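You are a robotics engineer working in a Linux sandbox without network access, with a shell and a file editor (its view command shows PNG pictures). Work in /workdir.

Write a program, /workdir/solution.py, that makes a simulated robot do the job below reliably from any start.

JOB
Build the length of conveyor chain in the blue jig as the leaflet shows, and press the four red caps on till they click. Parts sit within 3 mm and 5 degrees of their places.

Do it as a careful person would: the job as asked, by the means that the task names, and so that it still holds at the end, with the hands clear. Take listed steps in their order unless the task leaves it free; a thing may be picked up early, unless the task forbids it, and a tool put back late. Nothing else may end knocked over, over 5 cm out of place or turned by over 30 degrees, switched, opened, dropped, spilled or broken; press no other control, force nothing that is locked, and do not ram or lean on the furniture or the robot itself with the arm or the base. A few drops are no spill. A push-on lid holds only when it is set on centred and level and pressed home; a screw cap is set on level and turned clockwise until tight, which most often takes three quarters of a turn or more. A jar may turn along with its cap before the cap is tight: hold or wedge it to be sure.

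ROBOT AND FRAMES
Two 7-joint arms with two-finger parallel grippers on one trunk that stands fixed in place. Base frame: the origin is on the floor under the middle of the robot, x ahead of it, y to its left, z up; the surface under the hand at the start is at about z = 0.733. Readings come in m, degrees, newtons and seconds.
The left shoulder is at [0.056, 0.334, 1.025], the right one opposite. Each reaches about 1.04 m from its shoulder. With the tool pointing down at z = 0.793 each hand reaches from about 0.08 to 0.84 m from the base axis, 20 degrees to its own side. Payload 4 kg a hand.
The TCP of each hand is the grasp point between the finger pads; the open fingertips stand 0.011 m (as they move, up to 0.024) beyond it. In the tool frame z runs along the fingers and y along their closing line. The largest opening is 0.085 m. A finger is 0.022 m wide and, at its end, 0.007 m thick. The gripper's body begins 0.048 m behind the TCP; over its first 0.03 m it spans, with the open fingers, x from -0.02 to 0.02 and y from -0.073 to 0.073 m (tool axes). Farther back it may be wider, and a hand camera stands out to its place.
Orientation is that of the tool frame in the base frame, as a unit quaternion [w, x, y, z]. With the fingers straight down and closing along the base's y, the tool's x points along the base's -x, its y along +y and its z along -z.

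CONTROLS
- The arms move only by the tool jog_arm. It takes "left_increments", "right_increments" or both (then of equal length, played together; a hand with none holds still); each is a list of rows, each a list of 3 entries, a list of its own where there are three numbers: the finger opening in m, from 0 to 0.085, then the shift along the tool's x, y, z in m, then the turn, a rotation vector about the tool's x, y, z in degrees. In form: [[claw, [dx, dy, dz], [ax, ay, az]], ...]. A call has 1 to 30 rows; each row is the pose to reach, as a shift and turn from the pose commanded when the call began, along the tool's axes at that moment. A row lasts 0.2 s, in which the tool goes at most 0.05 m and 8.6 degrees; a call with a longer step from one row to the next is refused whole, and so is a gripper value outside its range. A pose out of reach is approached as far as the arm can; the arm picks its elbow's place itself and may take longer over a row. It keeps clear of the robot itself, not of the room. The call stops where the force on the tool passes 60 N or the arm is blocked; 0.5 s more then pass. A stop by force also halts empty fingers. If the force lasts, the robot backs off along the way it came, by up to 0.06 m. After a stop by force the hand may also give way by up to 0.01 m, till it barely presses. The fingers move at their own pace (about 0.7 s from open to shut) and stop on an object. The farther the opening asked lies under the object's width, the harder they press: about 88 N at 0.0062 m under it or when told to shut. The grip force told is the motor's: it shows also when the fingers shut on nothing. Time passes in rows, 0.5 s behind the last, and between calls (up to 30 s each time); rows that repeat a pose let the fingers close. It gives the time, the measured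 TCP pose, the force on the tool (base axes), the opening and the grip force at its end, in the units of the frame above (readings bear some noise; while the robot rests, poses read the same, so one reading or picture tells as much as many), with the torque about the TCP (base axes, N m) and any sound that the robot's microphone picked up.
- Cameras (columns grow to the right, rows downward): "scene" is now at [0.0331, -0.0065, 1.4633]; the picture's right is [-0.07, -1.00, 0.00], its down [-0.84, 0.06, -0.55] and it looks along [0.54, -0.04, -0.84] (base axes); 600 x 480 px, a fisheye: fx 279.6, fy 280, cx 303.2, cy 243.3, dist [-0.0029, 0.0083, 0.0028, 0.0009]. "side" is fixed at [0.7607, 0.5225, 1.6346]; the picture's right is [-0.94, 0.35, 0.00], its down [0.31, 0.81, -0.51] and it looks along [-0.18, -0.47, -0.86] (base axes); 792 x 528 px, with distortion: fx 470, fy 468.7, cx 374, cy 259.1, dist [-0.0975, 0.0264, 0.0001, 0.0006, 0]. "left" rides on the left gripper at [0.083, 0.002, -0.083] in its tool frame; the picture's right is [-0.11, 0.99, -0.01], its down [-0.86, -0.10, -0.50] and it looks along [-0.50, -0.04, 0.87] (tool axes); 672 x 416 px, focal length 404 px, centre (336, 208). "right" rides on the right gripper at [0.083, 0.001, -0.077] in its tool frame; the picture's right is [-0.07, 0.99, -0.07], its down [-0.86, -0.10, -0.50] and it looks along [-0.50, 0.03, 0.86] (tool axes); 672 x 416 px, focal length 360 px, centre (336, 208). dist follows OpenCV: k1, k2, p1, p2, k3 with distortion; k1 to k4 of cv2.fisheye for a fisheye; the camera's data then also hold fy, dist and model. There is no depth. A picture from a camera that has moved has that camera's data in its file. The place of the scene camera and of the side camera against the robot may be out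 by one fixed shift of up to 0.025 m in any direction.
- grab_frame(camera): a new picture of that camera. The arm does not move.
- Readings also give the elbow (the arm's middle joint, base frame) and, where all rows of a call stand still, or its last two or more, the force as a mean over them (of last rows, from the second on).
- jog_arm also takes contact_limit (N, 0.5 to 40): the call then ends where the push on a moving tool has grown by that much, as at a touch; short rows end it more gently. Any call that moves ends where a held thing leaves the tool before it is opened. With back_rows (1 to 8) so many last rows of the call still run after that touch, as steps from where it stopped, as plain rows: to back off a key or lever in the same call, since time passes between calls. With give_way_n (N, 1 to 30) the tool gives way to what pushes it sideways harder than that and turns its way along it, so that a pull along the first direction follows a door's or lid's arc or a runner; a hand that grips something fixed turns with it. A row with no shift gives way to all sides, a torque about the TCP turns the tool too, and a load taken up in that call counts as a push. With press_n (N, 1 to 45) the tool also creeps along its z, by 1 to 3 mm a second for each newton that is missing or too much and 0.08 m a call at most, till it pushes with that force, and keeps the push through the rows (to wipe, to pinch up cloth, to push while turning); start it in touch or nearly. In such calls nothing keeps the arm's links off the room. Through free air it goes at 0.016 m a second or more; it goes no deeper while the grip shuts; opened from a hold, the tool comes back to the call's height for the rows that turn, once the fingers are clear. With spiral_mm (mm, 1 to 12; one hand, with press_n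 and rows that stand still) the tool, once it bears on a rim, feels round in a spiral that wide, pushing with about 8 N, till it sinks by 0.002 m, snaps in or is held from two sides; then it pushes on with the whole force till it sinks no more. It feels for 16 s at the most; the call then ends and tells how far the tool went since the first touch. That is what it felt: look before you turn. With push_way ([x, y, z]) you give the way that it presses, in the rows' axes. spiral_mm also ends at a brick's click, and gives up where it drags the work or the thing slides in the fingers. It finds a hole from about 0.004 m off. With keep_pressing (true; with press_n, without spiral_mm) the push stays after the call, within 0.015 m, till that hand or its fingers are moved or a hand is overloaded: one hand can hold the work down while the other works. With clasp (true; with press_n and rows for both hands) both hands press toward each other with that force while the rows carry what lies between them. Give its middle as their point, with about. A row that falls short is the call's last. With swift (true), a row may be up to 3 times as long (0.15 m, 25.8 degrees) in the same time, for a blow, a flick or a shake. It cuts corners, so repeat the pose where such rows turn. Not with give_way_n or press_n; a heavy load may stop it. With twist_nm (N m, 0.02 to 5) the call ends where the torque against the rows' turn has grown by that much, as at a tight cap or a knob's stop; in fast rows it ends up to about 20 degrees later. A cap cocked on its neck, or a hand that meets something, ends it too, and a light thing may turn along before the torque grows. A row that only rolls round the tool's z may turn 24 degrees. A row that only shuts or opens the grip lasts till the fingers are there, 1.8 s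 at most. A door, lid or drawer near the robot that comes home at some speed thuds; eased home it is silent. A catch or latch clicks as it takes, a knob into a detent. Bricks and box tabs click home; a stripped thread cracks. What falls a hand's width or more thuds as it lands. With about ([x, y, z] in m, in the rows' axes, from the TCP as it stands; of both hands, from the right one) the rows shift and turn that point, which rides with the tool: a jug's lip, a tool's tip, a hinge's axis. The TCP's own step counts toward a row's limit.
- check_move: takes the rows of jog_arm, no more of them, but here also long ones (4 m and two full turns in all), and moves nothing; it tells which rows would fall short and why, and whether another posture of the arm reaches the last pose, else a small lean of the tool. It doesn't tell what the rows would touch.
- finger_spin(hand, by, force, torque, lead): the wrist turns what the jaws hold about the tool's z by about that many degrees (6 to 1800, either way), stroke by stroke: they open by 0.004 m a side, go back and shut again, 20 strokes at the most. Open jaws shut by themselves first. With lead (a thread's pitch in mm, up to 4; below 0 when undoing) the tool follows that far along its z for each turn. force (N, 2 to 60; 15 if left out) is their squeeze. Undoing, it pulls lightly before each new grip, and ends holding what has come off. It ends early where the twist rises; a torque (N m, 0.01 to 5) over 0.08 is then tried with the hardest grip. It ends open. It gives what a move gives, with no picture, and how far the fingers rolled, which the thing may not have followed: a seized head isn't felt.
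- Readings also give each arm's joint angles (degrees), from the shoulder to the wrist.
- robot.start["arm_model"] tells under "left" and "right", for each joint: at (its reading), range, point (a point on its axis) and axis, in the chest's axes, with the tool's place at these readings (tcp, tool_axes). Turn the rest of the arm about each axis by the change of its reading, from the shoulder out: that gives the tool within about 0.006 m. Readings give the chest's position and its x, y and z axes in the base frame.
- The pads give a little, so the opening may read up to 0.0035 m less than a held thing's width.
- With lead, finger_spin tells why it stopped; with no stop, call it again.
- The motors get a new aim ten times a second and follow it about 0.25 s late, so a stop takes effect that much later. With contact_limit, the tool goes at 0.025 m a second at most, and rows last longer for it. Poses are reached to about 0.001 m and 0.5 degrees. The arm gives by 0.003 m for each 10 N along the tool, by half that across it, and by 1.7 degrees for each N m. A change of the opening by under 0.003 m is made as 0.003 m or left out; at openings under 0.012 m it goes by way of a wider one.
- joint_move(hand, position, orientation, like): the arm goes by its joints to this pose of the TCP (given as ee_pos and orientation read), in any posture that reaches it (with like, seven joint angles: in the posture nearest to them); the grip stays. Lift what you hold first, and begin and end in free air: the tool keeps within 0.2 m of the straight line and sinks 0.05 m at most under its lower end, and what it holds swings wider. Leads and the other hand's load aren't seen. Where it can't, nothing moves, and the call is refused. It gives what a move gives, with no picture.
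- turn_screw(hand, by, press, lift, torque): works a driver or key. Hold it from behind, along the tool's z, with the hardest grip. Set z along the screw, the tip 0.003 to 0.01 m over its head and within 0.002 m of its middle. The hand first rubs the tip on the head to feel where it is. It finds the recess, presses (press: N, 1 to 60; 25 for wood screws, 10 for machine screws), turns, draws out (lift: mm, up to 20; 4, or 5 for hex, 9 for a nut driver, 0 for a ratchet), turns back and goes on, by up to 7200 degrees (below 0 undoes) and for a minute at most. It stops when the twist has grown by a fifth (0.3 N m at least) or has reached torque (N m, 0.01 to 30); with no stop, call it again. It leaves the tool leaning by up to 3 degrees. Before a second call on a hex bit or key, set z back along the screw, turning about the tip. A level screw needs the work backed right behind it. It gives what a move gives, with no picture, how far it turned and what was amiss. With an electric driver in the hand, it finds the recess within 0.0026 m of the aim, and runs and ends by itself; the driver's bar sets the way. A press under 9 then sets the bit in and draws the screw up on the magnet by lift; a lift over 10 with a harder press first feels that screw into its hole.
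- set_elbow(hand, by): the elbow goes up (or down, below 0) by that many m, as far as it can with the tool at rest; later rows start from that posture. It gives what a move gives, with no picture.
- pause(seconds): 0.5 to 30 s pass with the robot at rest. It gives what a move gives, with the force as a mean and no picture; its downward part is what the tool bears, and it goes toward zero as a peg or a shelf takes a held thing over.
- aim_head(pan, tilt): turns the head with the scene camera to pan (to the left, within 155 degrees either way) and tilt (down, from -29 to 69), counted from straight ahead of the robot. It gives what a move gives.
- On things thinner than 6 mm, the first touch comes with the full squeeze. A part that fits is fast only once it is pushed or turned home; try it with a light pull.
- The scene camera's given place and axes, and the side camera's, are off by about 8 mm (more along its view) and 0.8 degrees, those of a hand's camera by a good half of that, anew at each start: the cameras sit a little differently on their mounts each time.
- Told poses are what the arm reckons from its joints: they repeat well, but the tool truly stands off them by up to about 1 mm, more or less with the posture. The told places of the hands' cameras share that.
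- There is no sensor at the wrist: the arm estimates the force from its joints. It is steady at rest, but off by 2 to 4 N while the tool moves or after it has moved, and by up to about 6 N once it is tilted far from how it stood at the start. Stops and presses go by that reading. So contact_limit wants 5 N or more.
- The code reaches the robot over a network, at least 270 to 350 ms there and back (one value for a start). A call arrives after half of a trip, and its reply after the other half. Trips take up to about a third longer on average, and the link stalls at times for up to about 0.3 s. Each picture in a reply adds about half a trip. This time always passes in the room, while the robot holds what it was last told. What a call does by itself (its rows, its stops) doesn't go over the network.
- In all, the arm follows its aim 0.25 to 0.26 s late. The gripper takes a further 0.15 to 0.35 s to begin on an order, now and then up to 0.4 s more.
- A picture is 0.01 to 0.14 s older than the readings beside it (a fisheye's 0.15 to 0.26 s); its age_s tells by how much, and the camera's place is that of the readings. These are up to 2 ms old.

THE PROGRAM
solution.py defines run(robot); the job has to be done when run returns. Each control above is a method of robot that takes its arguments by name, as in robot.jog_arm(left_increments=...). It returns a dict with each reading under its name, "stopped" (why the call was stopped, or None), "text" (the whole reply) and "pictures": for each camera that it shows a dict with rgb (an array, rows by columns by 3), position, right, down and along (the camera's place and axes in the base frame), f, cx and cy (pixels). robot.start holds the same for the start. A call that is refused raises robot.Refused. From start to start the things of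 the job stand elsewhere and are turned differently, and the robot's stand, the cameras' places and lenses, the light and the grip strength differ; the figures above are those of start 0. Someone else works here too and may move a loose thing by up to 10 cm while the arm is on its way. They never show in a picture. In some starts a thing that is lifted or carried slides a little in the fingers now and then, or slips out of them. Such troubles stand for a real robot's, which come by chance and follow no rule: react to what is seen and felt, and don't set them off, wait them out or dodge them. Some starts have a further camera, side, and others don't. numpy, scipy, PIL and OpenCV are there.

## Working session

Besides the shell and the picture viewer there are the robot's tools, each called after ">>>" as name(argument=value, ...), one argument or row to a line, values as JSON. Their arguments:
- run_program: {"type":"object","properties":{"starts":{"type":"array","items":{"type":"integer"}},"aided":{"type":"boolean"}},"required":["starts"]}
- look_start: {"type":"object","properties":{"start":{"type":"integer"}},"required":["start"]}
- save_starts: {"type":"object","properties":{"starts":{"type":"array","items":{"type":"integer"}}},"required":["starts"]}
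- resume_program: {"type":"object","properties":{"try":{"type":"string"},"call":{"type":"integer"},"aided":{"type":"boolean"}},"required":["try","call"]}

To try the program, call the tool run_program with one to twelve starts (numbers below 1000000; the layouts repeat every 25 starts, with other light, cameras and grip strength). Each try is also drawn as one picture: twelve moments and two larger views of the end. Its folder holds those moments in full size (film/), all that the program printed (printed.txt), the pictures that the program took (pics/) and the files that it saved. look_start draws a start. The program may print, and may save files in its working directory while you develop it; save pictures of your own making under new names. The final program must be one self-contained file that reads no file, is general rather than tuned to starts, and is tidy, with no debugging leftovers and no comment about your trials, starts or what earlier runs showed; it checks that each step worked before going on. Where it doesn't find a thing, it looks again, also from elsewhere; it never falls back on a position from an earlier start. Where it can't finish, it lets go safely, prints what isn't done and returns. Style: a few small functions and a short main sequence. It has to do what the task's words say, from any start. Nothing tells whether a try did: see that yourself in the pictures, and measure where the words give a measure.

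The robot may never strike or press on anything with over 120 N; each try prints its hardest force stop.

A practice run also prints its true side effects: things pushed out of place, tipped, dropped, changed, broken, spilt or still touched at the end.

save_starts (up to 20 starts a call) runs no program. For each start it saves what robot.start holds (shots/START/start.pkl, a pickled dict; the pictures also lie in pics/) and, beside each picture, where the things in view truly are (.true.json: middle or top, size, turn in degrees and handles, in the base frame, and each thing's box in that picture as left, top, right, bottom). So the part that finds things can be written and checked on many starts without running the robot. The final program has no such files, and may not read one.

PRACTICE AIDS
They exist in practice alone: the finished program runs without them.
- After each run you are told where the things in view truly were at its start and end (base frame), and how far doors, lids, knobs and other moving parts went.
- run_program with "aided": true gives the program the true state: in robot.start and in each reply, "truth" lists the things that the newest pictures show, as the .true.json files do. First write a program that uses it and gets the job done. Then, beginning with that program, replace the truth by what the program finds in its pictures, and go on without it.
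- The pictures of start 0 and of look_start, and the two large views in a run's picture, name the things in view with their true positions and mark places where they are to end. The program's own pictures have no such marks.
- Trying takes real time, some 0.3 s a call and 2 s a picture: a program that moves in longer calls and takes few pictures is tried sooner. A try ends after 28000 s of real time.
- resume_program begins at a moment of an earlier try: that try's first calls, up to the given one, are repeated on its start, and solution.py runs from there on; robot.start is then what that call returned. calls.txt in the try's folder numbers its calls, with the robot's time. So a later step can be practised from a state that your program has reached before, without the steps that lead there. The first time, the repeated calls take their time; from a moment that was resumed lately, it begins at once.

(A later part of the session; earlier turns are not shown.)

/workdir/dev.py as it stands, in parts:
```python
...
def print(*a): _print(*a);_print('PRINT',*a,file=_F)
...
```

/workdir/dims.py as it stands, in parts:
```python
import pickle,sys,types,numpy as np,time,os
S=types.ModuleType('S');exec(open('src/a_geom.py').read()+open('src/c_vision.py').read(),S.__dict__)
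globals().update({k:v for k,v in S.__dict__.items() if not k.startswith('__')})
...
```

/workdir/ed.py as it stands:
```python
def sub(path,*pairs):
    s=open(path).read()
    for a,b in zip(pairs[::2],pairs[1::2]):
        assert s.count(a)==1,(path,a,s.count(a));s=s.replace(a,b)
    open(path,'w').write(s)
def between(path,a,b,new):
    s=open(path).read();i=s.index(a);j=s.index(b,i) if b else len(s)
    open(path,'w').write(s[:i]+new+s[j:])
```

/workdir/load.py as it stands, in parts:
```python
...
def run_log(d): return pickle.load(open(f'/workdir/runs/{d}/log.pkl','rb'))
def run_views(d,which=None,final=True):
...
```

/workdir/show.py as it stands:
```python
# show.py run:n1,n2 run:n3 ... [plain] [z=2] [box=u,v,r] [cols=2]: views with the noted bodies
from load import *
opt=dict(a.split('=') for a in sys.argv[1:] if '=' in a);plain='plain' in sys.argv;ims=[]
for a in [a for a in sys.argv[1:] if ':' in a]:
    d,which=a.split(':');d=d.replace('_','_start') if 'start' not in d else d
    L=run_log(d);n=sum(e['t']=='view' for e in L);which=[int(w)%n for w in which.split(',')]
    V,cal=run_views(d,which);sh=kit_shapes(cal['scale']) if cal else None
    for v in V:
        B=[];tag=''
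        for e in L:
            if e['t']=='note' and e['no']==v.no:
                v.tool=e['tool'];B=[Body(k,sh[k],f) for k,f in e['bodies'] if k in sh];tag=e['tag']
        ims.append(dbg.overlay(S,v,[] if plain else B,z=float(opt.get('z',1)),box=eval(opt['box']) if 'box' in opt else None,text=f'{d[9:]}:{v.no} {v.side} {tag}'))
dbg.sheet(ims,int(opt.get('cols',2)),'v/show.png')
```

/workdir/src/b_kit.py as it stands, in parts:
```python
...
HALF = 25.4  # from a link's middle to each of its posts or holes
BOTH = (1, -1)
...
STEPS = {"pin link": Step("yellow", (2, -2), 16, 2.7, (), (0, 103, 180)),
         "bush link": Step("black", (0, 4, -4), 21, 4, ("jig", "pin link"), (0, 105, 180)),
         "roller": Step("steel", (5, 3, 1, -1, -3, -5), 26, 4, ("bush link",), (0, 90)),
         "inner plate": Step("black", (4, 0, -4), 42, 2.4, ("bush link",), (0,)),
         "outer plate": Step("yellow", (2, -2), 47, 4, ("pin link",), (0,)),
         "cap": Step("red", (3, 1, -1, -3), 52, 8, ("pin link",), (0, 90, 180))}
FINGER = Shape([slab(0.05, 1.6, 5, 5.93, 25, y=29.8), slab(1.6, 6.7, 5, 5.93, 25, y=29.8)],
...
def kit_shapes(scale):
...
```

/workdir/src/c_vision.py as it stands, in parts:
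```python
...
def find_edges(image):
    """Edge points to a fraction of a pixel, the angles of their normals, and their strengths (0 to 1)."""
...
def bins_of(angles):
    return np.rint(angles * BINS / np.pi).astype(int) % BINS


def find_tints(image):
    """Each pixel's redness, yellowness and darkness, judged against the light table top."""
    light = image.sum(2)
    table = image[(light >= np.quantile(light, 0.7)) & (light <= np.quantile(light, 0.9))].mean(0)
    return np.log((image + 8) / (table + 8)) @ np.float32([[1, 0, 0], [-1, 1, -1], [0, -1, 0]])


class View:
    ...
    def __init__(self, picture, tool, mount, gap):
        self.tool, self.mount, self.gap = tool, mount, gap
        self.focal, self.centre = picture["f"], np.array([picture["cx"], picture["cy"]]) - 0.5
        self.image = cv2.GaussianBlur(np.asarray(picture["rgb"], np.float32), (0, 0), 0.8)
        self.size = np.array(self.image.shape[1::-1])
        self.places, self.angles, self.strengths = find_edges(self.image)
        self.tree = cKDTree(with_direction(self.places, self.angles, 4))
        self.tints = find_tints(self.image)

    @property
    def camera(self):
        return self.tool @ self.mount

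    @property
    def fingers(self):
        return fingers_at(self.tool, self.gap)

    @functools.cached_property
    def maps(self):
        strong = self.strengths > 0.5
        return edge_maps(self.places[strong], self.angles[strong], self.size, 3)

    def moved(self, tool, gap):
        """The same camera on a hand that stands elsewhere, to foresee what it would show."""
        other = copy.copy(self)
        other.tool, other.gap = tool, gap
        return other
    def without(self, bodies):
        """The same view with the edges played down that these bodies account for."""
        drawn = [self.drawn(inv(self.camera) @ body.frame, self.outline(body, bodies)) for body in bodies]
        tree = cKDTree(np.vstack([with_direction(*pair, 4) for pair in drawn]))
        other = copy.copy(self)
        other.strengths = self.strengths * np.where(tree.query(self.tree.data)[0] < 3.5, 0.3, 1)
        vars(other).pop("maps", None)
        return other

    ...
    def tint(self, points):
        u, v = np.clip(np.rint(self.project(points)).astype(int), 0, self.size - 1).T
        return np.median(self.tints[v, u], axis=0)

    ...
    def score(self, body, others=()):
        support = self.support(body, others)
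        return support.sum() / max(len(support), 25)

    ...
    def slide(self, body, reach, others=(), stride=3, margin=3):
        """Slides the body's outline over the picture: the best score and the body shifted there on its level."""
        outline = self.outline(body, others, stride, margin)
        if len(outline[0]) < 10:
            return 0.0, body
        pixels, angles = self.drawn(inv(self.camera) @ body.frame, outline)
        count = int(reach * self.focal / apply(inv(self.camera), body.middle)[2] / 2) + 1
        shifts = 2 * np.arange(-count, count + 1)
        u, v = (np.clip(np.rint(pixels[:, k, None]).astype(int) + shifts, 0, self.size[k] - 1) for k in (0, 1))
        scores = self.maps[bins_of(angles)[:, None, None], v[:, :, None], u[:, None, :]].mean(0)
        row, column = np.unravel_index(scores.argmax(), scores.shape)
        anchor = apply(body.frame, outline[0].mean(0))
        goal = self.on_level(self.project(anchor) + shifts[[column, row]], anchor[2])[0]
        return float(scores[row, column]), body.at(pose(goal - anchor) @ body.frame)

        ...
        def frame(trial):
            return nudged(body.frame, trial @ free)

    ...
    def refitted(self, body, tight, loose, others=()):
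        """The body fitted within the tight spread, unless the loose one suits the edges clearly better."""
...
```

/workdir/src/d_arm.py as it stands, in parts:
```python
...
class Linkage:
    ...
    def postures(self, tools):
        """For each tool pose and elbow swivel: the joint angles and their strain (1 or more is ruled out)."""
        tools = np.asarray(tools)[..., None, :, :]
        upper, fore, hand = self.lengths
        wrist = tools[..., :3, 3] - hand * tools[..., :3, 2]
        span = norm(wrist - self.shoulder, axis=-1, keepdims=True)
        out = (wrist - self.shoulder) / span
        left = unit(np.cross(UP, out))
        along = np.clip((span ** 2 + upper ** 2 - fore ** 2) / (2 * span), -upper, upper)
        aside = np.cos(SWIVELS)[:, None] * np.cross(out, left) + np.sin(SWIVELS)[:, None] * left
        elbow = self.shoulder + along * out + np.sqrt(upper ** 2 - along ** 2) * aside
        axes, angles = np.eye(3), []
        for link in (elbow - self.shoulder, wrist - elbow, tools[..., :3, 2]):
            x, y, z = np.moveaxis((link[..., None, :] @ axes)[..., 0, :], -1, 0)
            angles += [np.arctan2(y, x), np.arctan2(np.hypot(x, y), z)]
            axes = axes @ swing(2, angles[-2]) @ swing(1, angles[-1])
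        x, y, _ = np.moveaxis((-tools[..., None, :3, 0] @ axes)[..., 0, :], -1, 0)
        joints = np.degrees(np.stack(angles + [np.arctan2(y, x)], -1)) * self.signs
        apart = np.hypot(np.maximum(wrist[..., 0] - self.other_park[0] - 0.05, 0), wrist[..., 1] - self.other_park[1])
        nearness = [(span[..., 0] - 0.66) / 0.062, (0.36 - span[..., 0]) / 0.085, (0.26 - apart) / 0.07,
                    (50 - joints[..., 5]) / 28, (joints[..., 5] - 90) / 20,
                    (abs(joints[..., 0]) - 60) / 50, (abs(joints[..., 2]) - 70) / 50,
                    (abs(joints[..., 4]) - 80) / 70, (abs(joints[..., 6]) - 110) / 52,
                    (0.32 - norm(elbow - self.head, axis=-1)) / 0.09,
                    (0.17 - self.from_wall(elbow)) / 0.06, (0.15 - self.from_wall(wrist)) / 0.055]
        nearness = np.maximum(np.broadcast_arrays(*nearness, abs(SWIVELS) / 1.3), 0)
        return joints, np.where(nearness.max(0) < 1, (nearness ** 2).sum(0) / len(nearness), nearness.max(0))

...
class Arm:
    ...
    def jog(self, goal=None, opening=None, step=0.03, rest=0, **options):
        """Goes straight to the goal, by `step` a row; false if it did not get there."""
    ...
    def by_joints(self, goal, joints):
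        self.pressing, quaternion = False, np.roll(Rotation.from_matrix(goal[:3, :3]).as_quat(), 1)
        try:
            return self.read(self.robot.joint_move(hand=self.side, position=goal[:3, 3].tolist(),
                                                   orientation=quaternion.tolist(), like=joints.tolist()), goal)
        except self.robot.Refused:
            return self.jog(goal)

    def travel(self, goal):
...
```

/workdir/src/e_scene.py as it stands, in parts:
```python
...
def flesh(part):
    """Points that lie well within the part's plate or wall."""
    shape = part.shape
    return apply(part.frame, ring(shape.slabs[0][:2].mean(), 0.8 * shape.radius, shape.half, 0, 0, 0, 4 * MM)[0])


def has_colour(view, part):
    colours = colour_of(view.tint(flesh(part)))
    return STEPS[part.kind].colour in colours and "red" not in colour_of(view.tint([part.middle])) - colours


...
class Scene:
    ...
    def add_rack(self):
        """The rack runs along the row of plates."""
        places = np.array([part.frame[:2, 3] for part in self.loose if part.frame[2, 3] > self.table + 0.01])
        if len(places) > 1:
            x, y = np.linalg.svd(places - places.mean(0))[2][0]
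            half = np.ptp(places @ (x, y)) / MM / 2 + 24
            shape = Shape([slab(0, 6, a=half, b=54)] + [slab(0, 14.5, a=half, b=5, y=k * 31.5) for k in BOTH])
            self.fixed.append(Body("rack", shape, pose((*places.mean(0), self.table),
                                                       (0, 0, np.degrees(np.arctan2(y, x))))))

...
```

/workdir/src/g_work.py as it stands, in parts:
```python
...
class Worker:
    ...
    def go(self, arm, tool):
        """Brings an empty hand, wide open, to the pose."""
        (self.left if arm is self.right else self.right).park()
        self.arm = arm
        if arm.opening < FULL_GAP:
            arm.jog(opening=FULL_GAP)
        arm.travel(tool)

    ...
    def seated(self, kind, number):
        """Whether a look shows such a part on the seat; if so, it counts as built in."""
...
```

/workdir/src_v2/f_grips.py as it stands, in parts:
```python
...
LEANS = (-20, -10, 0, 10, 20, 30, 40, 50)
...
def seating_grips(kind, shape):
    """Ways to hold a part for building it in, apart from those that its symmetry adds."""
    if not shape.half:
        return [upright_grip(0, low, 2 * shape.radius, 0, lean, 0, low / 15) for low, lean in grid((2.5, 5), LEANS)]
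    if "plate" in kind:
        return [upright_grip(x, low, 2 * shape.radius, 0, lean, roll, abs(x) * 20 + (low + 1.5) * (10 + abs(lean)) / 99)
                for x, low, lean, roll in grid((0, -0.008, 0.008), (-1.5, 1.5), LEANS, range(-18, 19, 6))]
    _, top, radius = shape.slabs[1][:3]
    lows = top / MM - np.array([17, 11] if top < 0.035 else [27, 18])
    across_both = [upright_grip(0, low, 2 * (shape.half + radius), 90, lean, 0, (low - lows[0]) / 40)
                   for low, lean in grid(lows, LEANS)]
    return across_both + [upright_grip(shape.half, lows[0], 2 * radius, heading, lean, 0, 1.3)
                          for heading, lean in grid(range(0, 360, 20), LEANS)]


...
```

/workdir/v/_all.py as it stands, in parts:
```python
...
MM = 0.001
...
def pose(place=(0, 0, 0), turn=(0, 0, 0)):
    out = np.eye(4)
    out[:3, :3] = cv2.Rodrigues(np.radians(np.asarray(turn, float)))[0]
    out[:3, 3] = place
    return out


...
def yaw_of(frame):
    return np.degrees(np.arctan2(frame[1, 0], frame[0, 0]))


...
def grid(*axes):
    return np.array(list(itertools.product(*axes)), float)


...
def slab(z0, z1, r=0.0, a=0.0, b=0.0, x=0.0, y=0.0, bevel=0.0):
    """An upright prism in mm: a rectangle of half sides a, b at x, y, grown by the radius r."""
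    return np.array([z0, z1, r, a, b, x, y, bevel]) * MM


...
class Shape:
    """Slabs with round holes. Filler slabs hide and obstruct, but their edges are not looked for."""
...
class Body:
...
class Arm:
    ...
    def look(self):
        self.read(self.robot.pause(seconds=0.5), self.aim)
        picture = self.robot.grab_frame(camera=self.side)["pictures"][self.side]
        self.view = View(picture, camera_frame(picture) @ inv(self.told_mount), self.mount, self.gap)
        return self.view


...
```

```bash
cd /workdir && cat src/g_work.py
```

```text
# ---------------------------------------------------------------- the work

SQUEEZE = 0.007
TRIES = 10
# Where each hand looks first: outward and back from the jig's middle, from what distance, heading and lean.
SURVEY = [(0, 0.1, 0.4, 0, 15), (0.04, 0, 0.235, -80, 15), (0.02, 0.01, 0.245, 0, 45),
          (0.22, 0.12, 0.42, 0, 15), (0.3, 0, 0.42, 0, 30), (0.25, -0.2, 0.42, 0, 45)]


class Worker:
    """Works with one hand at a time while the other is parked."""

    def __init__(self, robot):
        self.arms = self.left, self.right = [Arm(robot, side) for side in PARKS]
        self.arm, self.scene, self.grip = self.right, None, None

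    def go(self, arm, tool):
        """Brings an empty hand, wide open, to the pose."""
        (self.left if arm is self.right else self.right).park()
        self.arm = arm
        if arm.opening < FULL_GAP:
            arm.jog(opening=FULL_GAP)
        arm.travel(tool)

    def look_at(self, target, distance, heading, lean, arms=None):
        """A view of the target from the hand that has it easiest, or None if neither can get there."""
        options = [(*arm.viewpoint(target, distance, heading, lean), arm) for arm in arms or self.arms]
        _, tool, arm = min(options, key=lambda option: option[0] + 2 * (option[2] is not self.arm))
        if tool is None:
            return None
        self.go(arm, tool)
        return arm.look()

    def find_jig(self):
        for distance, y, x in grid((0.4, 0.48), (-0.03, 0.12, -0.18), (0.58, 0.7, 0.46)):
            view = self.look_at((x, y, ROUGH_TABLE), distance, 0, 30)
            patch = view and blue_patch(view, ROUGH_TABLE)
            calibration = patch and Calibration(self.arms, *patch)
            if calibration and calibration.add(self.arm, view):
                return calibration, view
        raise Trouble("the jig was not found")

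    def survey(self):
        """Calibrates the cameras on the jig and looks over the table."""
        calibration, view = self.find_jig()
        views, frame = [(self.arm, view)], calibration.jig_frame
        for arm in self.arms:
            arm.linkage.wall, arm.tall_things = frame @ WALL, [Body("bounds", BOUNDS, frame)]
        for arm in (self.right, self.left):
            aims = [(apply(frame, (x * arm.outward, y, 0)), distance, heading * arm.outward, lean)
                    for x, y, distance, heading, lean in SURVEY]
            taken = list(filter(None, (self.look_at(*aim, [arm]) for aim in aims)))
            if not any([calibration.add(arm, view) for view in taken]):
                raise Trouble(f"the {arm.side} camera does not show the jig")
            views += [(arm, view) for view in taken]
        self.scene = scene = Scene(calibration.jig_frame, calibration.scale)
        self.find_leaflet()
        for arm, view in views:
            view.mount, arm.floor, arm.tall_things = arm.mount, scene.table + CARRY - 0.015, scene.fixed[1:]
            scene.notice(view)
        note("survey", counts=[len(scene.of_kind(kind)) for kind in STEPS], scale=scene.scale)
        scene.add_rack()
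        for kind in STEPS:
            self.search(kind)

    def find_leaflet(self):
        scene, matches = self.scene, []
        for heading, lean in ((0, 55), (-25, 55), (25, 50)):
            view = self.look_at(scene.jig.frame[:3, 3] + (0.23, 0, 0), 0.47, heading, lean)
            matches += [scene.find_leaflet(view)] if view else []
            note("leaflet", score=matches[-1][0])
            if any(score > 0.5 for score, _ in matches):
                break
        scene.fixed += [leaflet for _, leaflet in sorted(matches, key=lambda match: match[0])[-1:]]
        scene.notice(self.arm.view)

    def search(self, kind):
        """Looks for missing parts of that kind, under the hand and then all over the table; true if none is missing."""
        scene = self.scene
        here = np.r_[self.arm.tool[:2, 3], scene.table]
        spots = sorted(apply(scene.jig.frame, grid((-0.38, -0.12, 0.14, 0.42), (0.22, 0.04, -0.14, -0.32), [0])),
                       key=lambda spot: norm(spot - here))
        aims = [(here, 0.26, 0, 25), (here, 0.26, 75, 10), (here, 0.26, -75, 10), (here, 0.36, 0, 40)]
        for aim in aims + [(spot, distance, 0, lean) for distance, lean in ((0.3, 25), (0.42, 45)) for spot in spots]:
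            view = self.look_at(*aim) if scene.lacks(kind) else None
            for lost in (None, kind):
                if view and scene.lacks(kind):
                    scene.notice(view, lost)
                    note("search", view, scene.of_kind(kind), lost=lost, lacks=scene.lacks(kind))
        return not scene.lacks(kind)

    def plan(self, kind, number):
        """Chooses the handiest part of that kind, or one that has fallen on the jig, and the hand and grip for it."""
        scene, parts = self.scene, self.scene.of_kind(kind)
        in_the_way = [part for part in parts if touches(part, [scene.jig] + scene.built)]
        for group, regrips in itertools.product(filter(None, (in_the_way, parts)), (0, 3)):
            planner = Planner(self.arms, scene, kind, number, regrips)
            choice = min((planner.choose(arm, part) for arm in self.arms for part in group),
                         key=lambda choice: choice.cost + 0.3 * (choice.arm is not self.arm))
            if np.isfinite(choice.cost):
                return planner, choice
        raise Trouble(f"no {kind} lies where it can be gripped")

    def approach(self, planner, choice):
        """Brings the hand over the part and chooses the grip anew by a close look."""
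        for _ in range(3):
            _, arm, part, grip, _ = choice
            self.go(arm, self.scene.carried(part) @ grip.frame)
            view = arm.look()
            seen = [other for other in self.scene.notice(view)
                    if other.kind == part.kind and norm(other.middle - part.middle) < 0.012]
            note("close", view, seen, cost=choice.cost, tilt=[round(tilt_of(other.frame)) for other in seen])
            if not seen:
                self.scene.forget(part)
                self.scene.blocked.append(part.frame @ grip.frame)
                raise Trouble(f"the {part.kind} is no longer where it was")
            choice = planner.choose(arm, seen[0])
            if np.isinf(choice.cost):
                break
            if norm(turn_of(inv(arm.aim) @ choice.part.frame @ choice.grip.frame)) < 25:
                return choice
        raise Trouble(f"there is no room to grip the {part.kind}")

    def pick(self, part, grip):
        arm, tool, high = self.arm, part.frame @ grip.frame, self.scene.carried(part) @ grip.frame
        arm.jog(high, grip.width + PLAY, rest=4)
        if not (arm.jog(pose(0.015 * (UP - tool[2, 1] * tool[:3, 1])) @ tool, step=0.005, contact_limit=10)
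                and arm.lower(tool, 2.5 * MM * ("plate" in part.kind), 2.5 * MM)):
            self.scene.blocked.append(tool)
            raise Trouble(f"the fingers met something on their way to the {part.kind}")
        arm.jog(opening=grip.width - SQUEEZE)
        self.scene.forget(part)
        if not (arm.gripping and -0.0045 < arm.gap - grip.width < 0.004):
            self.scene.blocked.append(tool)
            raise Trouble(f"the fingers missed the {part.kind}")
        arm.held, self.grip = part.at(inv(arm.tool) @ part.frame), grip
        arm.held.frame[1, 3] = inv(grip.frame)[1, 3]
        if not arm.jog(high, step=0.012):
            raise Trouble(f"the {part.kind} could not be lifted")

    def handiest(self, frames):
        """The one of these frames to which the held part is best brought; its own frame is turned to suit."""
        arm, turns = self.arm, symmetries(self.arm.held.shape)
        costs = pose_costs(arm, self.scene, np.array(frames)[:, None] @ turns @ self.grip.frame, self.grip.width + PLAY)
        if np.isinf(costs.min()):
            raise Trouble(f"the {arm.held.kind} can't be brought to its place with this grip")
        k, turn = np.unravel_index(costs.argmin(), costs.shape)
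        arm.held.frame = arm.held.frame @ inv(turns[turn])
        self.grip = self.grip._replace(frame=turns[turn] @ self.grip.frame)
        return frames[k]

    def set_down(self, frames):
        arm, frame = self.arm, self.handiest(frames)
        arm.travel(self.scene.carried(arm.held.at(frame)) @ self.grip.frame)
        arm.jog(raised(frame, 0.02) @ self.grip.frame, step=0.005, contact_limit=10)
        arm.lower(frame @ self.grip.frame, 0.008, 0.006)
        arm.let_go()

    def free_hand(self):
        """After a mishap: lifts the hand clear and puts what it still holds on the table."""
        try:
            if self.arm.held:
                self.arm.rise()
                self.set_down([pose(spot + 0.006 * UP, (0, 0, yaw))
                               for spot in self.scene.free_spots() for yaw in range(0, 180, 20)])
        except Trouble:
            if self.arm.held:
                raise
        self.arm.let_go()

    def hover(self, seat):
        """Carries the part to where the camera sees both it and its seat."""
        arm = self.arm
        above = self.scene.carried(arm.held.at(seat)) @ inv(arm.held.frame)
        marks = apply(seat, np.vstack([arm.held.shape.points[::9] * (1, 1, 0) + UP * z for z in (0, 0.02)]))

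        def merit(shift):
            view = arm.view.moved(pose(shift) @ above, arm.gap)
            shown = view.inside(view.project(marks), 40) & ~view.behind_fingers(marks)
            shown &= ~view.hidden(marks, [arm.held.at(view.tool @ arm.held.frame)], MM)
            return shown.mean() - 2 * norm(shift) - arm.linkage.strain(view.tool)

        shifts = grid(np.linspace(-0.06, 0.06, 7), np.linspace(-0.06, 0.06, 7), [0])
        arm.travel(pose(max(shifts, key=merit)) @ above)

    def sight(self, number):
        """Measures the part in the fingers and its seat in one picture; returns the tool's pose for seating it."""
        arm, scene = self.arm, self.scene
        view = arm.look()
        part = view.slide(arm.held.at(view.tool @ arm.held.frame), 0.01)[1]
        yaw = 3 if part.shape.half else 0
        part = view.refitted(part, [2, 2, 0, 1, 1, yaw], [3, 3, 5, 8, 8, 2 * yaw])
        note("held", view, [part], was=arm.held.frame, now=inv(view.tool) @ part.frame)
        if view.score(part) < 0.25:
            raise Trouble(f"the {part.kind} does not sit in the fingers as it should")
        arm.held = part.at(inv(view.tool) @ part.frame)
        change = scene.register(view, [part])
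        part = part.at(view.tool @ arm.held.frame)
        for body in scene.built:
            others = [scene.jig, part] + [other for other in scene.built if other is not body]
            if body.kind in STEPS[part.kind].carriers:
                body.frame = view.fitted(body, [0.5, 0.5, 0, 0, 0, 1], others).frame
        note("seat", view, [scene.jig, part] + scene.built, change=change, jig=scene.jig.frame)
        return change @ scene.seat(part.kind, number) @ inv(arm.held.frame)

    def insert(self, goal):
        """Lowers the part onto its seat, feeling round where it lands on a rim; false if it stays short."""
        arm, step, size = self.arm, STEPS[self.arm.held.kind], self.scene.scale * MM
        slack = step.slack * size
        arm.jog(raised(goal, (CHAIN_TOP + 5 - step.height) * size), step=0.005, rest=1, contact_limit=15)
        arm.lower(goal, 2 * MM, slack)
        before = np.inf
        note("short", mm=(arm.tool - goal)[:3, 3] / MM)
        while slack < arm.over(goal) < before - 1.5 * MM:
            before = arm.over(goal)
            arm.press(10, 2, spiral_mm=3)
            note("short", mm=(arm.tool - goal)[:3, 3] / MM)
        return arm.over(goal) <= slack

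    def place(self, kind, number):
        arm, seat = self.arm, self.handiest([self.scene.seat(kind, number)])
        self.left.clicked = self.right.clicked = False
        for _ in range(3):
            self.hover(seat)
            if self.insert(self.sight(number)):
                break
            arm.rise()
        else:
            raise Trouble(f"the {kind} did not go onto its seat")
        if kind == "cap":
            arm.press(42, 12)
        arm.let_go()

    def seated(self, kind, number):
        """Whether a look shows such a part on the seat; if so, it counts as built in."""
        scene, others = self.scene, [self.scene.jig] + self.scene.built
        part = Body(kind, scene.shapes[kind], scene.seat(kind, number))
        aims = [(part.middle, 0.2, heading, lean) for heading, lean in ((0, 10), (60, 30), (-60, 45))]
        for view in filter(None, itertools.starmap(self.look_at, aims)):
            scene.register(view, [part])
            seen = view.refitted(part, [1, 1, 0, 0, 0, 1], [0.7, 0.7, 5, 1, 1, 1], others)
            note("check", view, [seen] + others, was=part.frame, now=seen.frame, colour=has_colour(view, seen))
            low = (seen.frame - part.frame)[2, 3] < 1.5 * STEPS[kind].slack * MM
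            if low and has_colour(view, seen) and view.score(seen, others) > 0.35:
                scene.built.append(view.fitted(part, [1, 1, 0, 0, 0, 1], others))
                return True
        return False

    def press_cap(self, cap):
        """Presses on the cap with the shut fingers' tips, unless it has clicked already."""
        arm, scene = self.arm, self.scene
        tools = cap.frame @ np.array([upright_grip(0, cap.shape.high[2] / MM, 0, heading, lean, 0, 0).frame
                                      for heading, lean in grid(range(0, 360, 15), (0, 25))])
        for _ in range(2):
            if not any(arm.clicked for arm in self.arms):
                tool = tools[pose_costs(arm, scene, tools, 0, cap).argmin()]
                arm.travel(raised(tool, 0.04))
                arm.jog(opening=0)
                arm.lower(tool, 2 * MM, 0.012)
                arm.press(45, 12)
                arm.rise()
        return any(arm.clicked for arm in self.arms)

    def attempt(self, kind, number):
        """Takes a part to its seat, or one step toward that; true if it is now built in."""
        try:
            choice = self.approach(*self.plan(kind, number))
            self.pick(choice.part, choice.grip)
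            if not choice.stopover:
                self.place(kind, number)
                return self.seated(kind, number)
            self.set_down([choice.stopover.release])
        except Trouble as trouble:
            print(f"Trying again: {trouble}.")
            self.free_hand()
        return False

    def fit(self, kind, number):
        note("=====", kind=kind, number=number)
        for _ in range(TRIES):
            if self.attempt(kind, number) or (not self.search(kind) and self.seated(kind, number)):
                return
            if not self.scene.of_kind(kind):
                raise Trouble(f"no further {kind} was found")
        raise Trouble(f"a {kind} could not be built in")

    def withdraw(self):
        """Lowers what is still held till it rests, lets go and takes the hand clear."""
        arm = self.arm
        with contextlib.suppress(Trouble):
            if arm.held:
                arm.jog(raised(arm.aim, self.scene.table - arm.aim[2, 3]), step=0.003, contact_limit=6)
        with contextlib.suppress(Trouble):
            arm.let_go()
            arm.park()


def run(robot):
    worker = Worker(robot)
    jobs = [(kind, number) for kind, step in STEPS.items() for number in step.seats]
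    try:
        worker.survey()
        for kind, number in list(jobs):
            worker.fit(kind, number)
            if kind != "cap" or worker.press_cap(worker.scene.built[-1]):
                jobs.remove((kind, number))
    except Trouble as trouble:
        print(f"Giving up: {trouble}.")
    worker.withdraw()
    print("Not fitted: " + ", ".join(kind for kind, _ in jobs) if jobs else "The chain is built and its caps clicked.")
```

```bash
cd /workdir && cat t13.py load.py stats.py && cat story.py caps.py short.sh last.sh | head -80; ls; grep -n "image" dbg.py show.py | head
```

```text
from load import *
R=[]
for d in sys.argv[2:]:
    L=run_log(d);N=[e for e in L if e['t']=='note'];c=[e for e in L if e['t']=='cal'][0];sh=kit_shapes(c['scale'])
    for i,e in enumerate(N):
        if e['tag']!='check' or N[i-1]['tag']!='seat': continue
        h,s=N[i-2],N[i-1];(v0,v1),_=run_views(d,[h['no'],e['no']])
        k,f=h['bodies'][0];v0.tool=h['tool'];p=Body(k,sh[k],f);yaw=3 if p.shape.half else 0
        q=v0.refitted(v0.slide(p,.01)[1],[2,2,0,1,1,yaw],[3,3,5,8,8,2*yaw]);dd=inv(p.frame)@q.frame
        B=[Body(k,sh[k],f) for k,f in e['bodies']];part=B[0];part.frame[2,3]=c['jig'][2,3]+STEPS[k].height*MM*c['scale'];o=B[1:]
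        v1.tool=e['tool'];seen=v1.refitted(part,[1,1,0,0,0,1],[.7,.7,5,1,1,1],o)
        v0.tool=s['tool'];o0=o+[Body(k,sh[k],s['bodies'][1][1])];ab=v0.refitted(part,[1,1,0,0,0,1],[.7,.7,5,1,1,1],o0)
        R.append(dict(d=d,no=h['no'],k=k,hs=v0.score(q),hd=norm(dd[:3,3])*1e3,ht=tilt_of(dd),ps=v1.score(seen,o),pz=(seen.frame-part.frame)[2,3]*1e3,pc=has_colour(v1,seen),as_=v0.score(ab,o0),az=(ab.frame-part.frame)[2,3]*1e3,ac=has_colour(v0,ab)))
pickle.dump(R,open(sys.argv[1],'wb'))
import types,glob,pickle,sys,os,time
S=types.ModuleType('S')
_src=''.join(open(f).read().rstrip('\n')+'\n\n\n' for f in sorted(glob.glob('/workdir/src/[a-y]_*.py')))
open('/workdir/v/_all.py','w').write(_src)
exec(compile(_src,'/workdir/v/_all.py','exec'),S.__dict__)
globals().update({k:v for k,v in S.__dict__.items() if not k.startswith('__')})
from truth import truth
import dbg
LOGS={24:'runs/007_start24/log.pkl',9:'runs/008_start9/log.pkl',3:'runs/008_start3/log.pkl'}
def old_views(st):
    L=pickle.load(open(LOGS[st],'rb'));C=pickle.load(open(f'cal{st}.pkl','rb'))
    V=[]
    for l,(t,m) in zip(L,C):
        v=View(l,t,m,l['gap']);v.tag=l['tag'];v.side=l['side'];V.append(v)
    return V
def table_z(st): return float(np.mean([t['foot_top_z'][0] for t in truth(st) if 'plate' not in t['name']]))
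import json
def run_log(d): return pickle.load(open(f'/workdir/runs/{d}/log.pkl','rb'))
def run_views(d,which=None,final=True):
    L=run_log(d);cal=[e for e in L if e['t']=='cal'];E=[e for e in L if e['t']=='view']
    F=[f for f in sorted(glob.glob(f'/workdir/runs/{d}/pics/*.png'),key=lambda f:int(os.path.basename(f).split('_')[0])) if not os.path.basename(f).startswith('000_')][-len(E):]
    V=[]
    for i,(e,f) in enumerate(zip(E,F)):
        if which is not None and i not in which: continue
        v=View(dict(e['pic'],rgb=cv2.imread(f)[...,::-1]),e['tool'],cal[0]['mounts'][e['side']] if cal and final else e['mount'],e['gap']);v.side=e['side'];v.no=i;v.file=f;V.append(v)
    return V,(cal[0] if cal else None)
import glob,re,sys,numpy as np
from collections import defaultdict
G=defaultdict(list);H=[];SP=[];CK=defaultdict(list);SL=[]
W={'pin link':62.7,'bush link':69.5,'roller':31.7,'inner plate':29.7,'outer plate':29.7,'cap':22.7}
import pickle
for f in sorted(glob.glob(f'runs/{sys.argv[1]}_*/notes.txt')):
    L=open(f).read().split('\n');kind=None;st=f.split('start')[1].split('/')[0]
    c=[e for e in pickle.load(open(f[:-9]+'log.pkl','rb')) if e['t']=='cal']
    for i,l in enumerate(L):
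        if l.startswith('====='): kind=l[11:].split(' number')[0]
        if l.startswith('held'):
            g=float(re.search(r' g([\d.]+)',L[i-1]).group(1));d,t=[np.array(eval(x)) for x in re.findall(r'\[.*?\]',l)];s=float(l.split()[-2])
            G[kind].append((g-W[kind]*c[0]['scale'],s))
            if np.linalg.norm(d)>2 or np.linalg.norm(t)>3: H.append((st,kind,*re.search(r'H\S+ L\S+ R\S+',L[i-1]).group(0).split(),l[7:]))
        if 'spiral_mm' in l: SP.append((st,kind,L[i-1][9:],L[i+1][9:],round(float(l.split()[3])-float(L[i-2].split()[3]))))
        if l.startswith('check'): CK[kind].append((float(l.split()[-3]),eval(re.findall(r'\[.*?\]',l)[0])[2],L[i+1][:5]!='=====' and i<len(L)-8))
        if 'slipped' in l and l.startswith('PRINT'):
            j=max(k for k in range(i) if L[k].startswith('close'));SL.append((st,kind,i-j,*L[i-1].split()[1:2],*L[i-1].split()[4:11],'left the tool' in L[i-1]))
        if 'leant' in l or 'blocked' in l or 'REFUSED' in l or 'out of reach' in l: print(st,l[:200])
for k in G: print(k,len(G[k]),'gap',np.quantile(np.array(G[k])[:,0],[0,.5,1]).round(1),'held',np.quantile(np.array(G[k])[:,1],[0,.5]).round(2),'check',np.quantile(np.array(CK[k])[:,0],[0,.5]).round(2),'z',np.quantile(np.array(CK[k])[:,1],[0,1]),'again',sum(x[2] for x in CK[k]))
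for n,X in(('held',H),('spiral',SP),('slip',SL)):
    print(n,len(X))
    if n in sys.argv:
        for x in X: print(' ',' '.join(map(str,x)).replace(', ',','))
# story.py RUN [starts]: one line for each seat that had trouble
import glob,re,sys,itertools
for f in sorted(glob.glob(f'runs/{sys.argv[1]}_*/notes.txt')):
    st=f.split('start')[1].split('/')[0]
    if sys.argv[2:] and st not in sys.argv[2:]: continue
    for sec in open(f).read().split('===== kind=')[1:]:
        ev=[];n=0
        for l in sec.split('\n')[1:]:
            if l.startswith('DROP'): ev.append('D')
            elif l.startswith('search'):
                n+='lost=None' in l
                if 'lacks=False' in l: ev.append('s%d%s'%(n,'' if 'lost=None' in l else 'T'));n=0
            elif l.startswith(('close','PRINT Try','PRINT Giv','check')):
                if n: ev.append('s%dFAIL'%n);n=0
                if l.startswith('close'): ev.append('c%s(%s;%s)'%(l.split()[1][1:],l.split('tilt=')[1].strip('[]'),round(float(re.search(r'cost=(\S+)',l).group(1)))))
                elif l.startswith('check'): ev.append('K')
                elif len(l)>22: ev.append('!'+next((w for w in('slipped','missed','longer','met','room','lies','sit','onto','brought','held up','lifted') if w in l),l[6:]))
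        if len(ev)>2: print(st,sec.split(' number')[0],*ev)
import glob,re,sys,numpy as np
for f in sorted(glob.glob(f'runs/{sys.argv[1]}_*/notes.txt')):
    L=open(f).read().split('\n');o=[]
    for i,l in enumerate(L):
        if 'press_n=42' in l:
            s=eval(L[i-1].split('=')[1]);j=max(k for k in range(i) if ' jog ' in L[k]);p=[np.array(eval(re.search(r'\[.*?\]',x).group(0))) for x in(L[j],l)];d=(p[1]-p[0])*1e3
            o.append('%s%s %.1f>%.1f(%.0f,%.0f)%s'%(l.split()[2],re.search(r'L\S+',l).group(0),s[2],s[2]+d[2],d[0],d[1],'' if 'snap' in l else 'NO'))
    if o: print(f[5:8],f.split('start')[1].split('/')[0],' | '.join(o))
#!/bin/bash
sed -e 's/stopped in row \([0-9]*\) ([a-z]* hand): the force on the tool changed by as much as was asked; the commanded pose now lies on the row.s line, as far along as the tool got/TOUCH r\1/' -e 's/; the commanded pose is now the measured one//' -e 's/, /,/g' -e 's/contact_limit/cl/' -e 's/\([[,-]\)0\./\1./g' | uniq | cut -c1-${1:-260}
#!/bin/bash
# last.sh RUN N : the last N log lines before the traceback, shortened
sed '/^PRINT.*\(line\|"\]\)\|^Traceback/,$d' runs/$1/notes.txt | tail -${2:-8} | ./short.sh
base_explore.py
build.sh
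cal24.pkl
cal3.pkl
cal9.pkl
cam0.py
caps.py
dbg.py
dev.py
dims.py
dims24.pkl
dims3.pkl
dims9.pkl
drop.py
ed.py
exp1.py
land.py
last.sh
load.py
marks.pkl
mont.py
o24.txt
o3.txt
o9.txt
pics
runs
short.sh
shots
show.py
solution.py
src
src_v1
src_v2
start0
stats.py
story.py
survey_main.py
t1.py
t10.py
t11.py
t12.py
t13.py
t14.py
t15.py
t16.py
t17.py
t2.py
t3.py
t4.py
t5.py
t6.py
t7.py
t8.py
t9.py
truth.py
v
worlds.pkl
dbg.py:3:    im=cv2.resize((255*(np.clip(view.image,0,255)/255)**.75).astype(np.uint8)[...,::-1],None,fx=z,fy=z,interpolation=cv2.INTER_CUBIC)
```

```bash
cd /workdir && python3 - <<'E'
from ed import *
sub('src/c_vision.py',
'''        self.image = cv2.GaussianBlur(np.asarray(picture["rgb"], np.float32), (0, 0), 0.8)
        self.size = np.array(self.image.shape[1::-1])
        self.places, self.angles, self.strengths = find_edges(self.image)
''','''        image = cv2.GaussianBlur(np.asarray(picture["rgb"], np.float32), (0, 0), 0.8)
        self.size, self.tints = np.array(image.shape[1::-1]), find_tints(image)
        self.places, self.angles, self.strengths = find_edges(image)
''','''        self.tints = find_tints(self.image)
''','',
'    @functools.cached_property\n','    @functools.lru_cache(2)\n',
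'        vars(other).pop("maps", None)\n','',
'scores = self.maps[bins_of(angles)[:, None, None]','scores = self.maps()[bins_of(angles)[:, None, None]')
sub('dbg.py','view.image','cv2.imread(view.file)[...,::-1].astype(np.float32)')
sub('src/b_kit.py','52, 8, ("pin link",)','52, 4, ("pin link",)')
sub('src/d_arm.py',
'''        apart = np.hypot(np.maximum(wrist[..., 0] - self.other_park[0] - 0.05, 0), wrist[..., 1] - self.other_park[1])
''','''        x, y, _ = np.moveaxis(np.array([wrist, tools[..., :3, 3]]) - self.other_park, -1, 0)
        apart = np.hypot(np.maximum(x - 0.05, 0) / 2, np.maximum(-y * np.sign(self.other_park[1]), 0)).min(0)
''',
'''            return self.jog(goal)
''','''            return norm((goal - self.tool)[:3, 3]) < 0.1 and self.jog(goal)
''')
sub('src/e_scene.py','''MM / 2 + 24
            shape = Shape([slab(0, 6, a=half, b=54)] + [slab(0, 14.5, a=half, b=5, y=k * 31.5) for k in BOTH])''','''MM / 2 + 38
            shape = Shape([slab(0, 6, a=half, b=50)] + [slab(0, 14.5, a=half, b=4, y=k * 30.5) for k in BOTH])''')
sub('src/f_grips.py','''                for x, low, lean, roll in grid((0, -0.008, 0.008), (-1.5, 1.5), LEANS, range(-18, 19, 6))]''',
'''                for x, low, lean, roll in grid((0, -0.008, 0.008), (-1.5, 1.5), LEANS, range(-18, 19, 6))
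                if low < 0 or abs(roll) < 10]''')
E
grep -h "REFUSED" runs/01[345]_*/notes.txt | cut -c1-330; cat > t18.py <<'E'
from load import *
R=[]
for d in sys.argv[1:]:
    L=run_log(d);N=[e for e in L if e['t']=='note'];c=[e for e in L if e['t']=='cal'][0];sh=kit_shapes(c['scale'])
    for i,e in enumerate(N):
        if e['tag']!='check' or N[i-1]['tag']!='seat': continue
        B=[Body(k,sh[k],f) for k,f in e['bodies']];part=B[0];k=part.kind;part.frame[2,3]=c['jig'][2,3]+STEPS[k].height*MM*c['scale'];o=B[1:]
        if k not in('inner plate','roller','outer plate'): continue
        (v,),_=run_views(d,[e['no']]);v.tool=e['tool']
        if k=='roller':
            x=(inv(c['jig'])@part.frame)[0,3]/MM/HALF/c['scale']
            if round(x) not in(3,-1,-5): continue
            o=B;part=Body('inner plate',sh['inner plate'],c['jig']@pose(np.array([(round(x)+1)*HALF,0,42])*MM*c['scale']))
        seen=v.refitted(part,[1,1,0,0,0,1],[.7,.7,5,1,1,1],o)
        R.append((k,v.score(seen,o),v.without(o).score(seen,o),has_colour(v,seen),*v.tint(flesh(seen))))
for k in('roller','inner plate','outer plate'):
    print(k);print(np.quantile(np.array([r[1:] for r in R if r[0]==k],float),[0,.1,.5,.9,1],axis=0).round(2))
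E
time python3 t18.py $(ls runs | grep ^013_ )
```

```text
  REFUSED joint_move it found no way there; nothing moved {'hand': 'left', 'position': [0.40145736087239636, -0.3116546016110897, 0.9865425386170543], 'orientation': [0.230874306617517, 0.7681739149643408, -0.4435054165891108, 0.3998860292237748], 'like': [27.777691046904206, 49.95469717134147, -62.486834367447074, 95.9345765471
  REFUSED joint_move it found no way there; nothing moved {'hand': 'left', 'position': [0.26303223948167326, -0.1425709376384648, 1.0314566745951597], 'orientation': [0.0885213269013769, 0.9076733711903687, -0.24321034680169393, 0.33036608954935204], 'like': [34.72073642002851, 31.956400047623983, -75.42081288274261, 105.8869592
  REFUSED joint_move it found no way there; nothing moved {'hand': 'right', 'position': [0.19955311793943403, 0.28441986140542463, 1.0156359556391332], 'orientation': [-0.09904576054128753, 0.8923991008325228, 0.23911761839433449, 0.3696438106143861], 'like': [60.1610275403774, 50.90806815294744, -71.0887497351176, 83.3663989869
  REFUSED joint_move it found no way there; nothing moved {'hand': 'left', 'position': [0.4179750537314999, -0.32420983761349975, 0.9975639201693343], 'orientation': [0.2113091308703498, 0.7848855672213959, -0.4531538935183249, 0.36599815077066683], 'like': [29.722115793515762, 49.65537305581799, -61.624145129375094, 86.36266975
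  REFUSED joint_move it found no way there; nothing moved {'hand': 'left', 'position': [0.48512082005829754, -0.01995472409841531, 1.0002115355843295], 'orientation': [0.11942853716012991, 0.9169905705628514, -0.16084506561381856, 0.34495504472074906], 'like': [3.3157320225914857, 23.21504450595672, -57.13488895880756, 115.30216
  REFUSED joint_move it found no way there; nothing moved {'hand': 'left', 'position': [0.4179750537314999, -0.32420983761349975, 0.9975639201693343], 'orientation': [0.2113091308703498, 0.7848855672213959, -0.4531538935183249, 0.36599815077066683], 'like': [29.722115793515762, 49.65537305581799, -61.624145129375094, 86.36266975
  REFUSED joint_move it found no way there; nothing moved {'hand': 'left', 'position': [0.7603124487416427, -0.20030248498597336, 0.9975639201693343], 'orientation': [0.10938165494661503, 0.875426098065593, -0.23456971600980445, 0.4082178936767347], 'like': [25.463086456650622, 59.0860798600047, -43.300351516193416, 49.536070960Traceback (most recent call last):
  File "/workdir/t18.py", line 4, in <module>
    L=run_log(d);N=[e for e in L if e['t']=='note'];c=[e for e in L if e['t']=='cal'][0];sh=kit_shapes(c['scale'])
                                                      ~~~~~~~~~~~~~~~~~~~~~~~~~~~~~~~^^^
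IndexError: list index out of range

real	0m9.493s
user	0m9.265s
sys	0m0.304s
```

```bash
cd /workdir && python3 - <<'E'
from ed import *
sub('src/d_arm.py',
'''        x, y, _ = np.moveaxis(np.array([wrist, tools[..., :3, 3]]) - self.other_park, -1, 0)
        apart = np.hypot(np.maximum(x - 0.05, 0) / 2, np.maximum(-y * np.sign(self.other_park[1]), 0)).min(0)
''','''        x, y, _ = np.moveaxis(np.array([wrist, tools[..., :3, 3]]) - self.other_park, -1, 0)
        beside = -y * np.sign(self.other_park[1])
        apart = np.hypot(np.clip(x - 0.05, 0, 0.18), np.maximum(beside, 0)).min(0)
''')
E
python3 - <<'E'
from load import *
import glob
for f in sorted(glob.glob('runs/01[234]_*/log.pkl')):
    c=[e for e in pickle.load(open(f,'rb')) if e['t']=='cal']
    if c: print(f[5:-8].replace('start',''),c[0]['jig'][:2,3].round(2),round(yaw_of(c[0]['jig'])),end='; ')
E
time python3 t18.py $(ls runs | grep ^013_ | grep -v 'start3$')
```

```text
013_1 [ 0.62 -0.08] 89; 013_11 [ 0.57 -0.  ] 88; 013_12 [ 0.61 -0.06] 81; 013_13 [ 0.57 -0.05] 84; 013_2 [ 0.61 -0.05] 93; 013_21 [0.63 0.06] 100; 013_3 [ 0.58 -0.04] 97; 013_5 [ 0.61 -0.1 ] 85; 013_6 [ 0.62 -0.04] 83; 013_7 [0.66 0.03] 102; 013_9 [ 0.6 -0.1] 82; 014_15 [ 0.55 -0.05] 88; 014_16 [ 0.63 -0.11] 80; 014_17 [ 0.54 -0.07] 90; 014_18 [0.66 0.06] 102; 014_19 [0.62 0.08] 95; 014_20 [0.64 0.  ] 89; 014_22 [ 0.62 -0.1 ] 80; 014_23 [ 0.6  -0.07] 80; 014_24 [ 0.61 -0.05] 91; Traceback (most recent call last):
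  File "/workdir/t18.py", line 4, in <module>
    L=run_log(d);N=[e for e in L if e['t']=='note'];c=[e for e in L if e['t']=='cal'][0];sh=kit_shapes(c['scale'])
                                                      ~~~~~~~~~~~~~~~~~~~~~~~~~~~~~~~^^^
IndexError: list index out of range

real	0m8.788s
user	0m8.818s
sys	0m0.213s
```

```bash
cd /workdir && sed -i 's/np.clip(x - 0.05, 0, 0.18)/np.clip(x - 0.05, 0, 0.185)/' src/d_arm.py && time python3 t18.py $(ls runs | grep ^013_ | grep -v 'start14$')
```

```text
roller
[[ 0.44  0.13  0.   -0.12 -0.18 -0.49]
 [ 0.5   0.15  0.   -0.09 -0.16 -0.23]
 [ 0.57  0.17  0.   -0.04 -0.1   0.25]
 [ 0.65  0.2   1.    0.   -0.07  0.51]
 [ 0.68  0.21  1.    0.01 -0.06  0.68]]
inner plate
[[ 0.49  0.21  1.   -0.08 -0.19  0.78]
 [ 0.58  0.24  1.   -0.07 -0.18  0.92]
 [ 0.65  0.28  1.   -0.03 -0.12  1.1 ]
 [ 0.74  0.34  1.    0.02 -0.07  1.33]
 [ 0.78  0.37  1.    0.02 -0.06  1.33]]
outer plate
[[ 0.77  0.51  1.    0.02  0.49 -0.15]
 [ 0.77  0.55  1.    0.04  0.53 -0.04]
 [ 0.85  0.61  1.    0.12  0.6   0.22]
 [ 0.9   0.7   1.    0.21  0.94  0.45]
 [ 0.92  0.73  1.    0.23  1.05  0.52]]
real	0m23.576s
user	0m23.221s
sys	0m0.530s
```

```bash
cd /workdir && python3 - <<'E'
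from ed import *
sub('src/g_work.py',
'''        if tool is None:
            return None
        self.go(arm, tool)
        return arm.look()
''','''        with contextlib.suppress(Trouble):
            if tool is not None:
                self.go(arm, tool)
                return arm.look()
        return None
''','option[0] + 2 * (option[2] is not self.arm)','option[0] + 1.5 * (option[2] is not self.arm)',
'''    def seated(self, kind, number):
        """Whether a look shows such a part on the seat; if so, it counts as built in."""''',
'''    def seated(self, kind, number, felt):
        """Whether a look shows such a part on the seat; if it was not felt to go in, it must show edges of its own."""''',
'''            low = (seen.frame - part.frame)[2, 3] < 1.5 * STEPS[kind].slack * MM
            if low and has_colour(view, seen) and view.score(seen, others) > 0.35:
''','''            low = (seen.frame - part.frame)[2, 3] < (1.5 * STEPS[kind].slack + 4 * (kind == "cap")) * MM
            shown = view.score(seen, others) > 0.35 and (felt or view.without(others).score(seen, others) > 0.22)
            if low and shown and has_colour(view, seen):
''',
'return self.seated(kind, number)\n','return self.seated(kind, number, felt=True)\n',
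'and self.seated(kind, number)):','and self.seated(kind, number, felt=False)):',
'f"a {kind} could not be built in"','f"the {kind} could not be built in"')
E
./build.sh dev.py && cat t16.py | head -30
```

```text
1448 lines
from load import *
class Fake:
    class Refused(Exception): pass
    def __init__(s,st): s.start=pickle.load(open(f'shots/{st}/start.pkl','rb'));s.r=dict(s.start,stopped=None,text='');s.worst=9;s.n=0
    def joint_move(s,hand,position,orientation,like):
        a=np.array(s.r[hand+'_joint angles']);b=np.array(like);L=s.arms[hand].linkage;s.n+=1
        s.worst=min(s.worst,min(((L.frames(a+t*(b-a))[:2,:3,3]-s.wall[:3,3])@s.wall[:3,0]).min() for t in np.linspace(0,1,12)))
        s.r=dict(s.r);s.r.update({hand+'_joint angles':like,hand+'_ee_pos':position,hand+'_orientation':orientation});return s.r
if __name__=='__main__':
  for st,j in((14,(.568,.05,93.6)),(14,(.568,.05,82)),(21,(.631,.062,100.2)),(7,(.664,.033,102.4)),(9,(.597,-.097,82.1)),(11,(.571,-.004,87.9))):
    R=Fake(st);J=pose((*j[:2],.73),(0,0,j[2]));R.arms={s:Arm(R,s) for s in PARKS};R.wall=J@WALL;out=[]
    a=R.arms['right'];a.travel(a.viewpoint((.58,-.03,.733),.4,0,30)[1]);out.append(round(R.worst,3))
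    for a in(R.arms['right'],R.arms['left']):
        a.linkage.wall=R.wall;a.tall_things=[Body('b',BOUNDS,J)]
        for x,y,d,h,l in SURVEY:
            c,t=a.viewpoint(apply(J,(x*a.outward,y,0)),d,h*a.outward,l);out.append(round(c,1))
            if t is not None: a.travel(t)
        a.park()
    print(j,*out,'wall',round(R.worst,3),R.n,'park',R.arms['right'].linkage.strain(tool_pose(PARKS['right'])).round(2))
```

```bash
cd /workdir && python3 t16.py
```

```text
(0.568, 0.05, 93.6) 0.162 0.0 0.0 0.1 0.0 0.1 0.1 0.0 0.0 0.2 0.0 0.1 0.1 wall 0.162 22 park 0.0
(0.568, 0.05, 82) 0.108 0.0 0.0 0.1 0.1 0.3 0.2 0.0 0.0 0.2 0.0 0.1 0.1 wall 0.108 20 park 0.06
(0.631, 0.062, 100.2) 0.138 0.0 0.0 0.1 0.0 0.0 0.1 0.0 0.0 0.1 0.0 0.1 0.1 wall 0.138 20 park 0.0
(0.664, 0.033, 102.4) 0.302 0.0 0.0 0.1 0.0 0.0 0.1 0.0 0.0 0.1 0.0 0.1 0.1 wall 0.241 19 park 0.0
(0.597, -0.097, 82.1) 0.236 0.0 0.0 0.2 0.0 0.1 0.1 0.0 0.0 0.1 0.0 0.0 0.1 wall 0.1 21 park 0.0
(0.571, -0.004, 87.9) 0.127 0.0 0.0 0.1 0.0 0.1 0.1 0.0 0.0 0.1 0.0 0.1 0.1 wall 0.127 21 park 0.0
```

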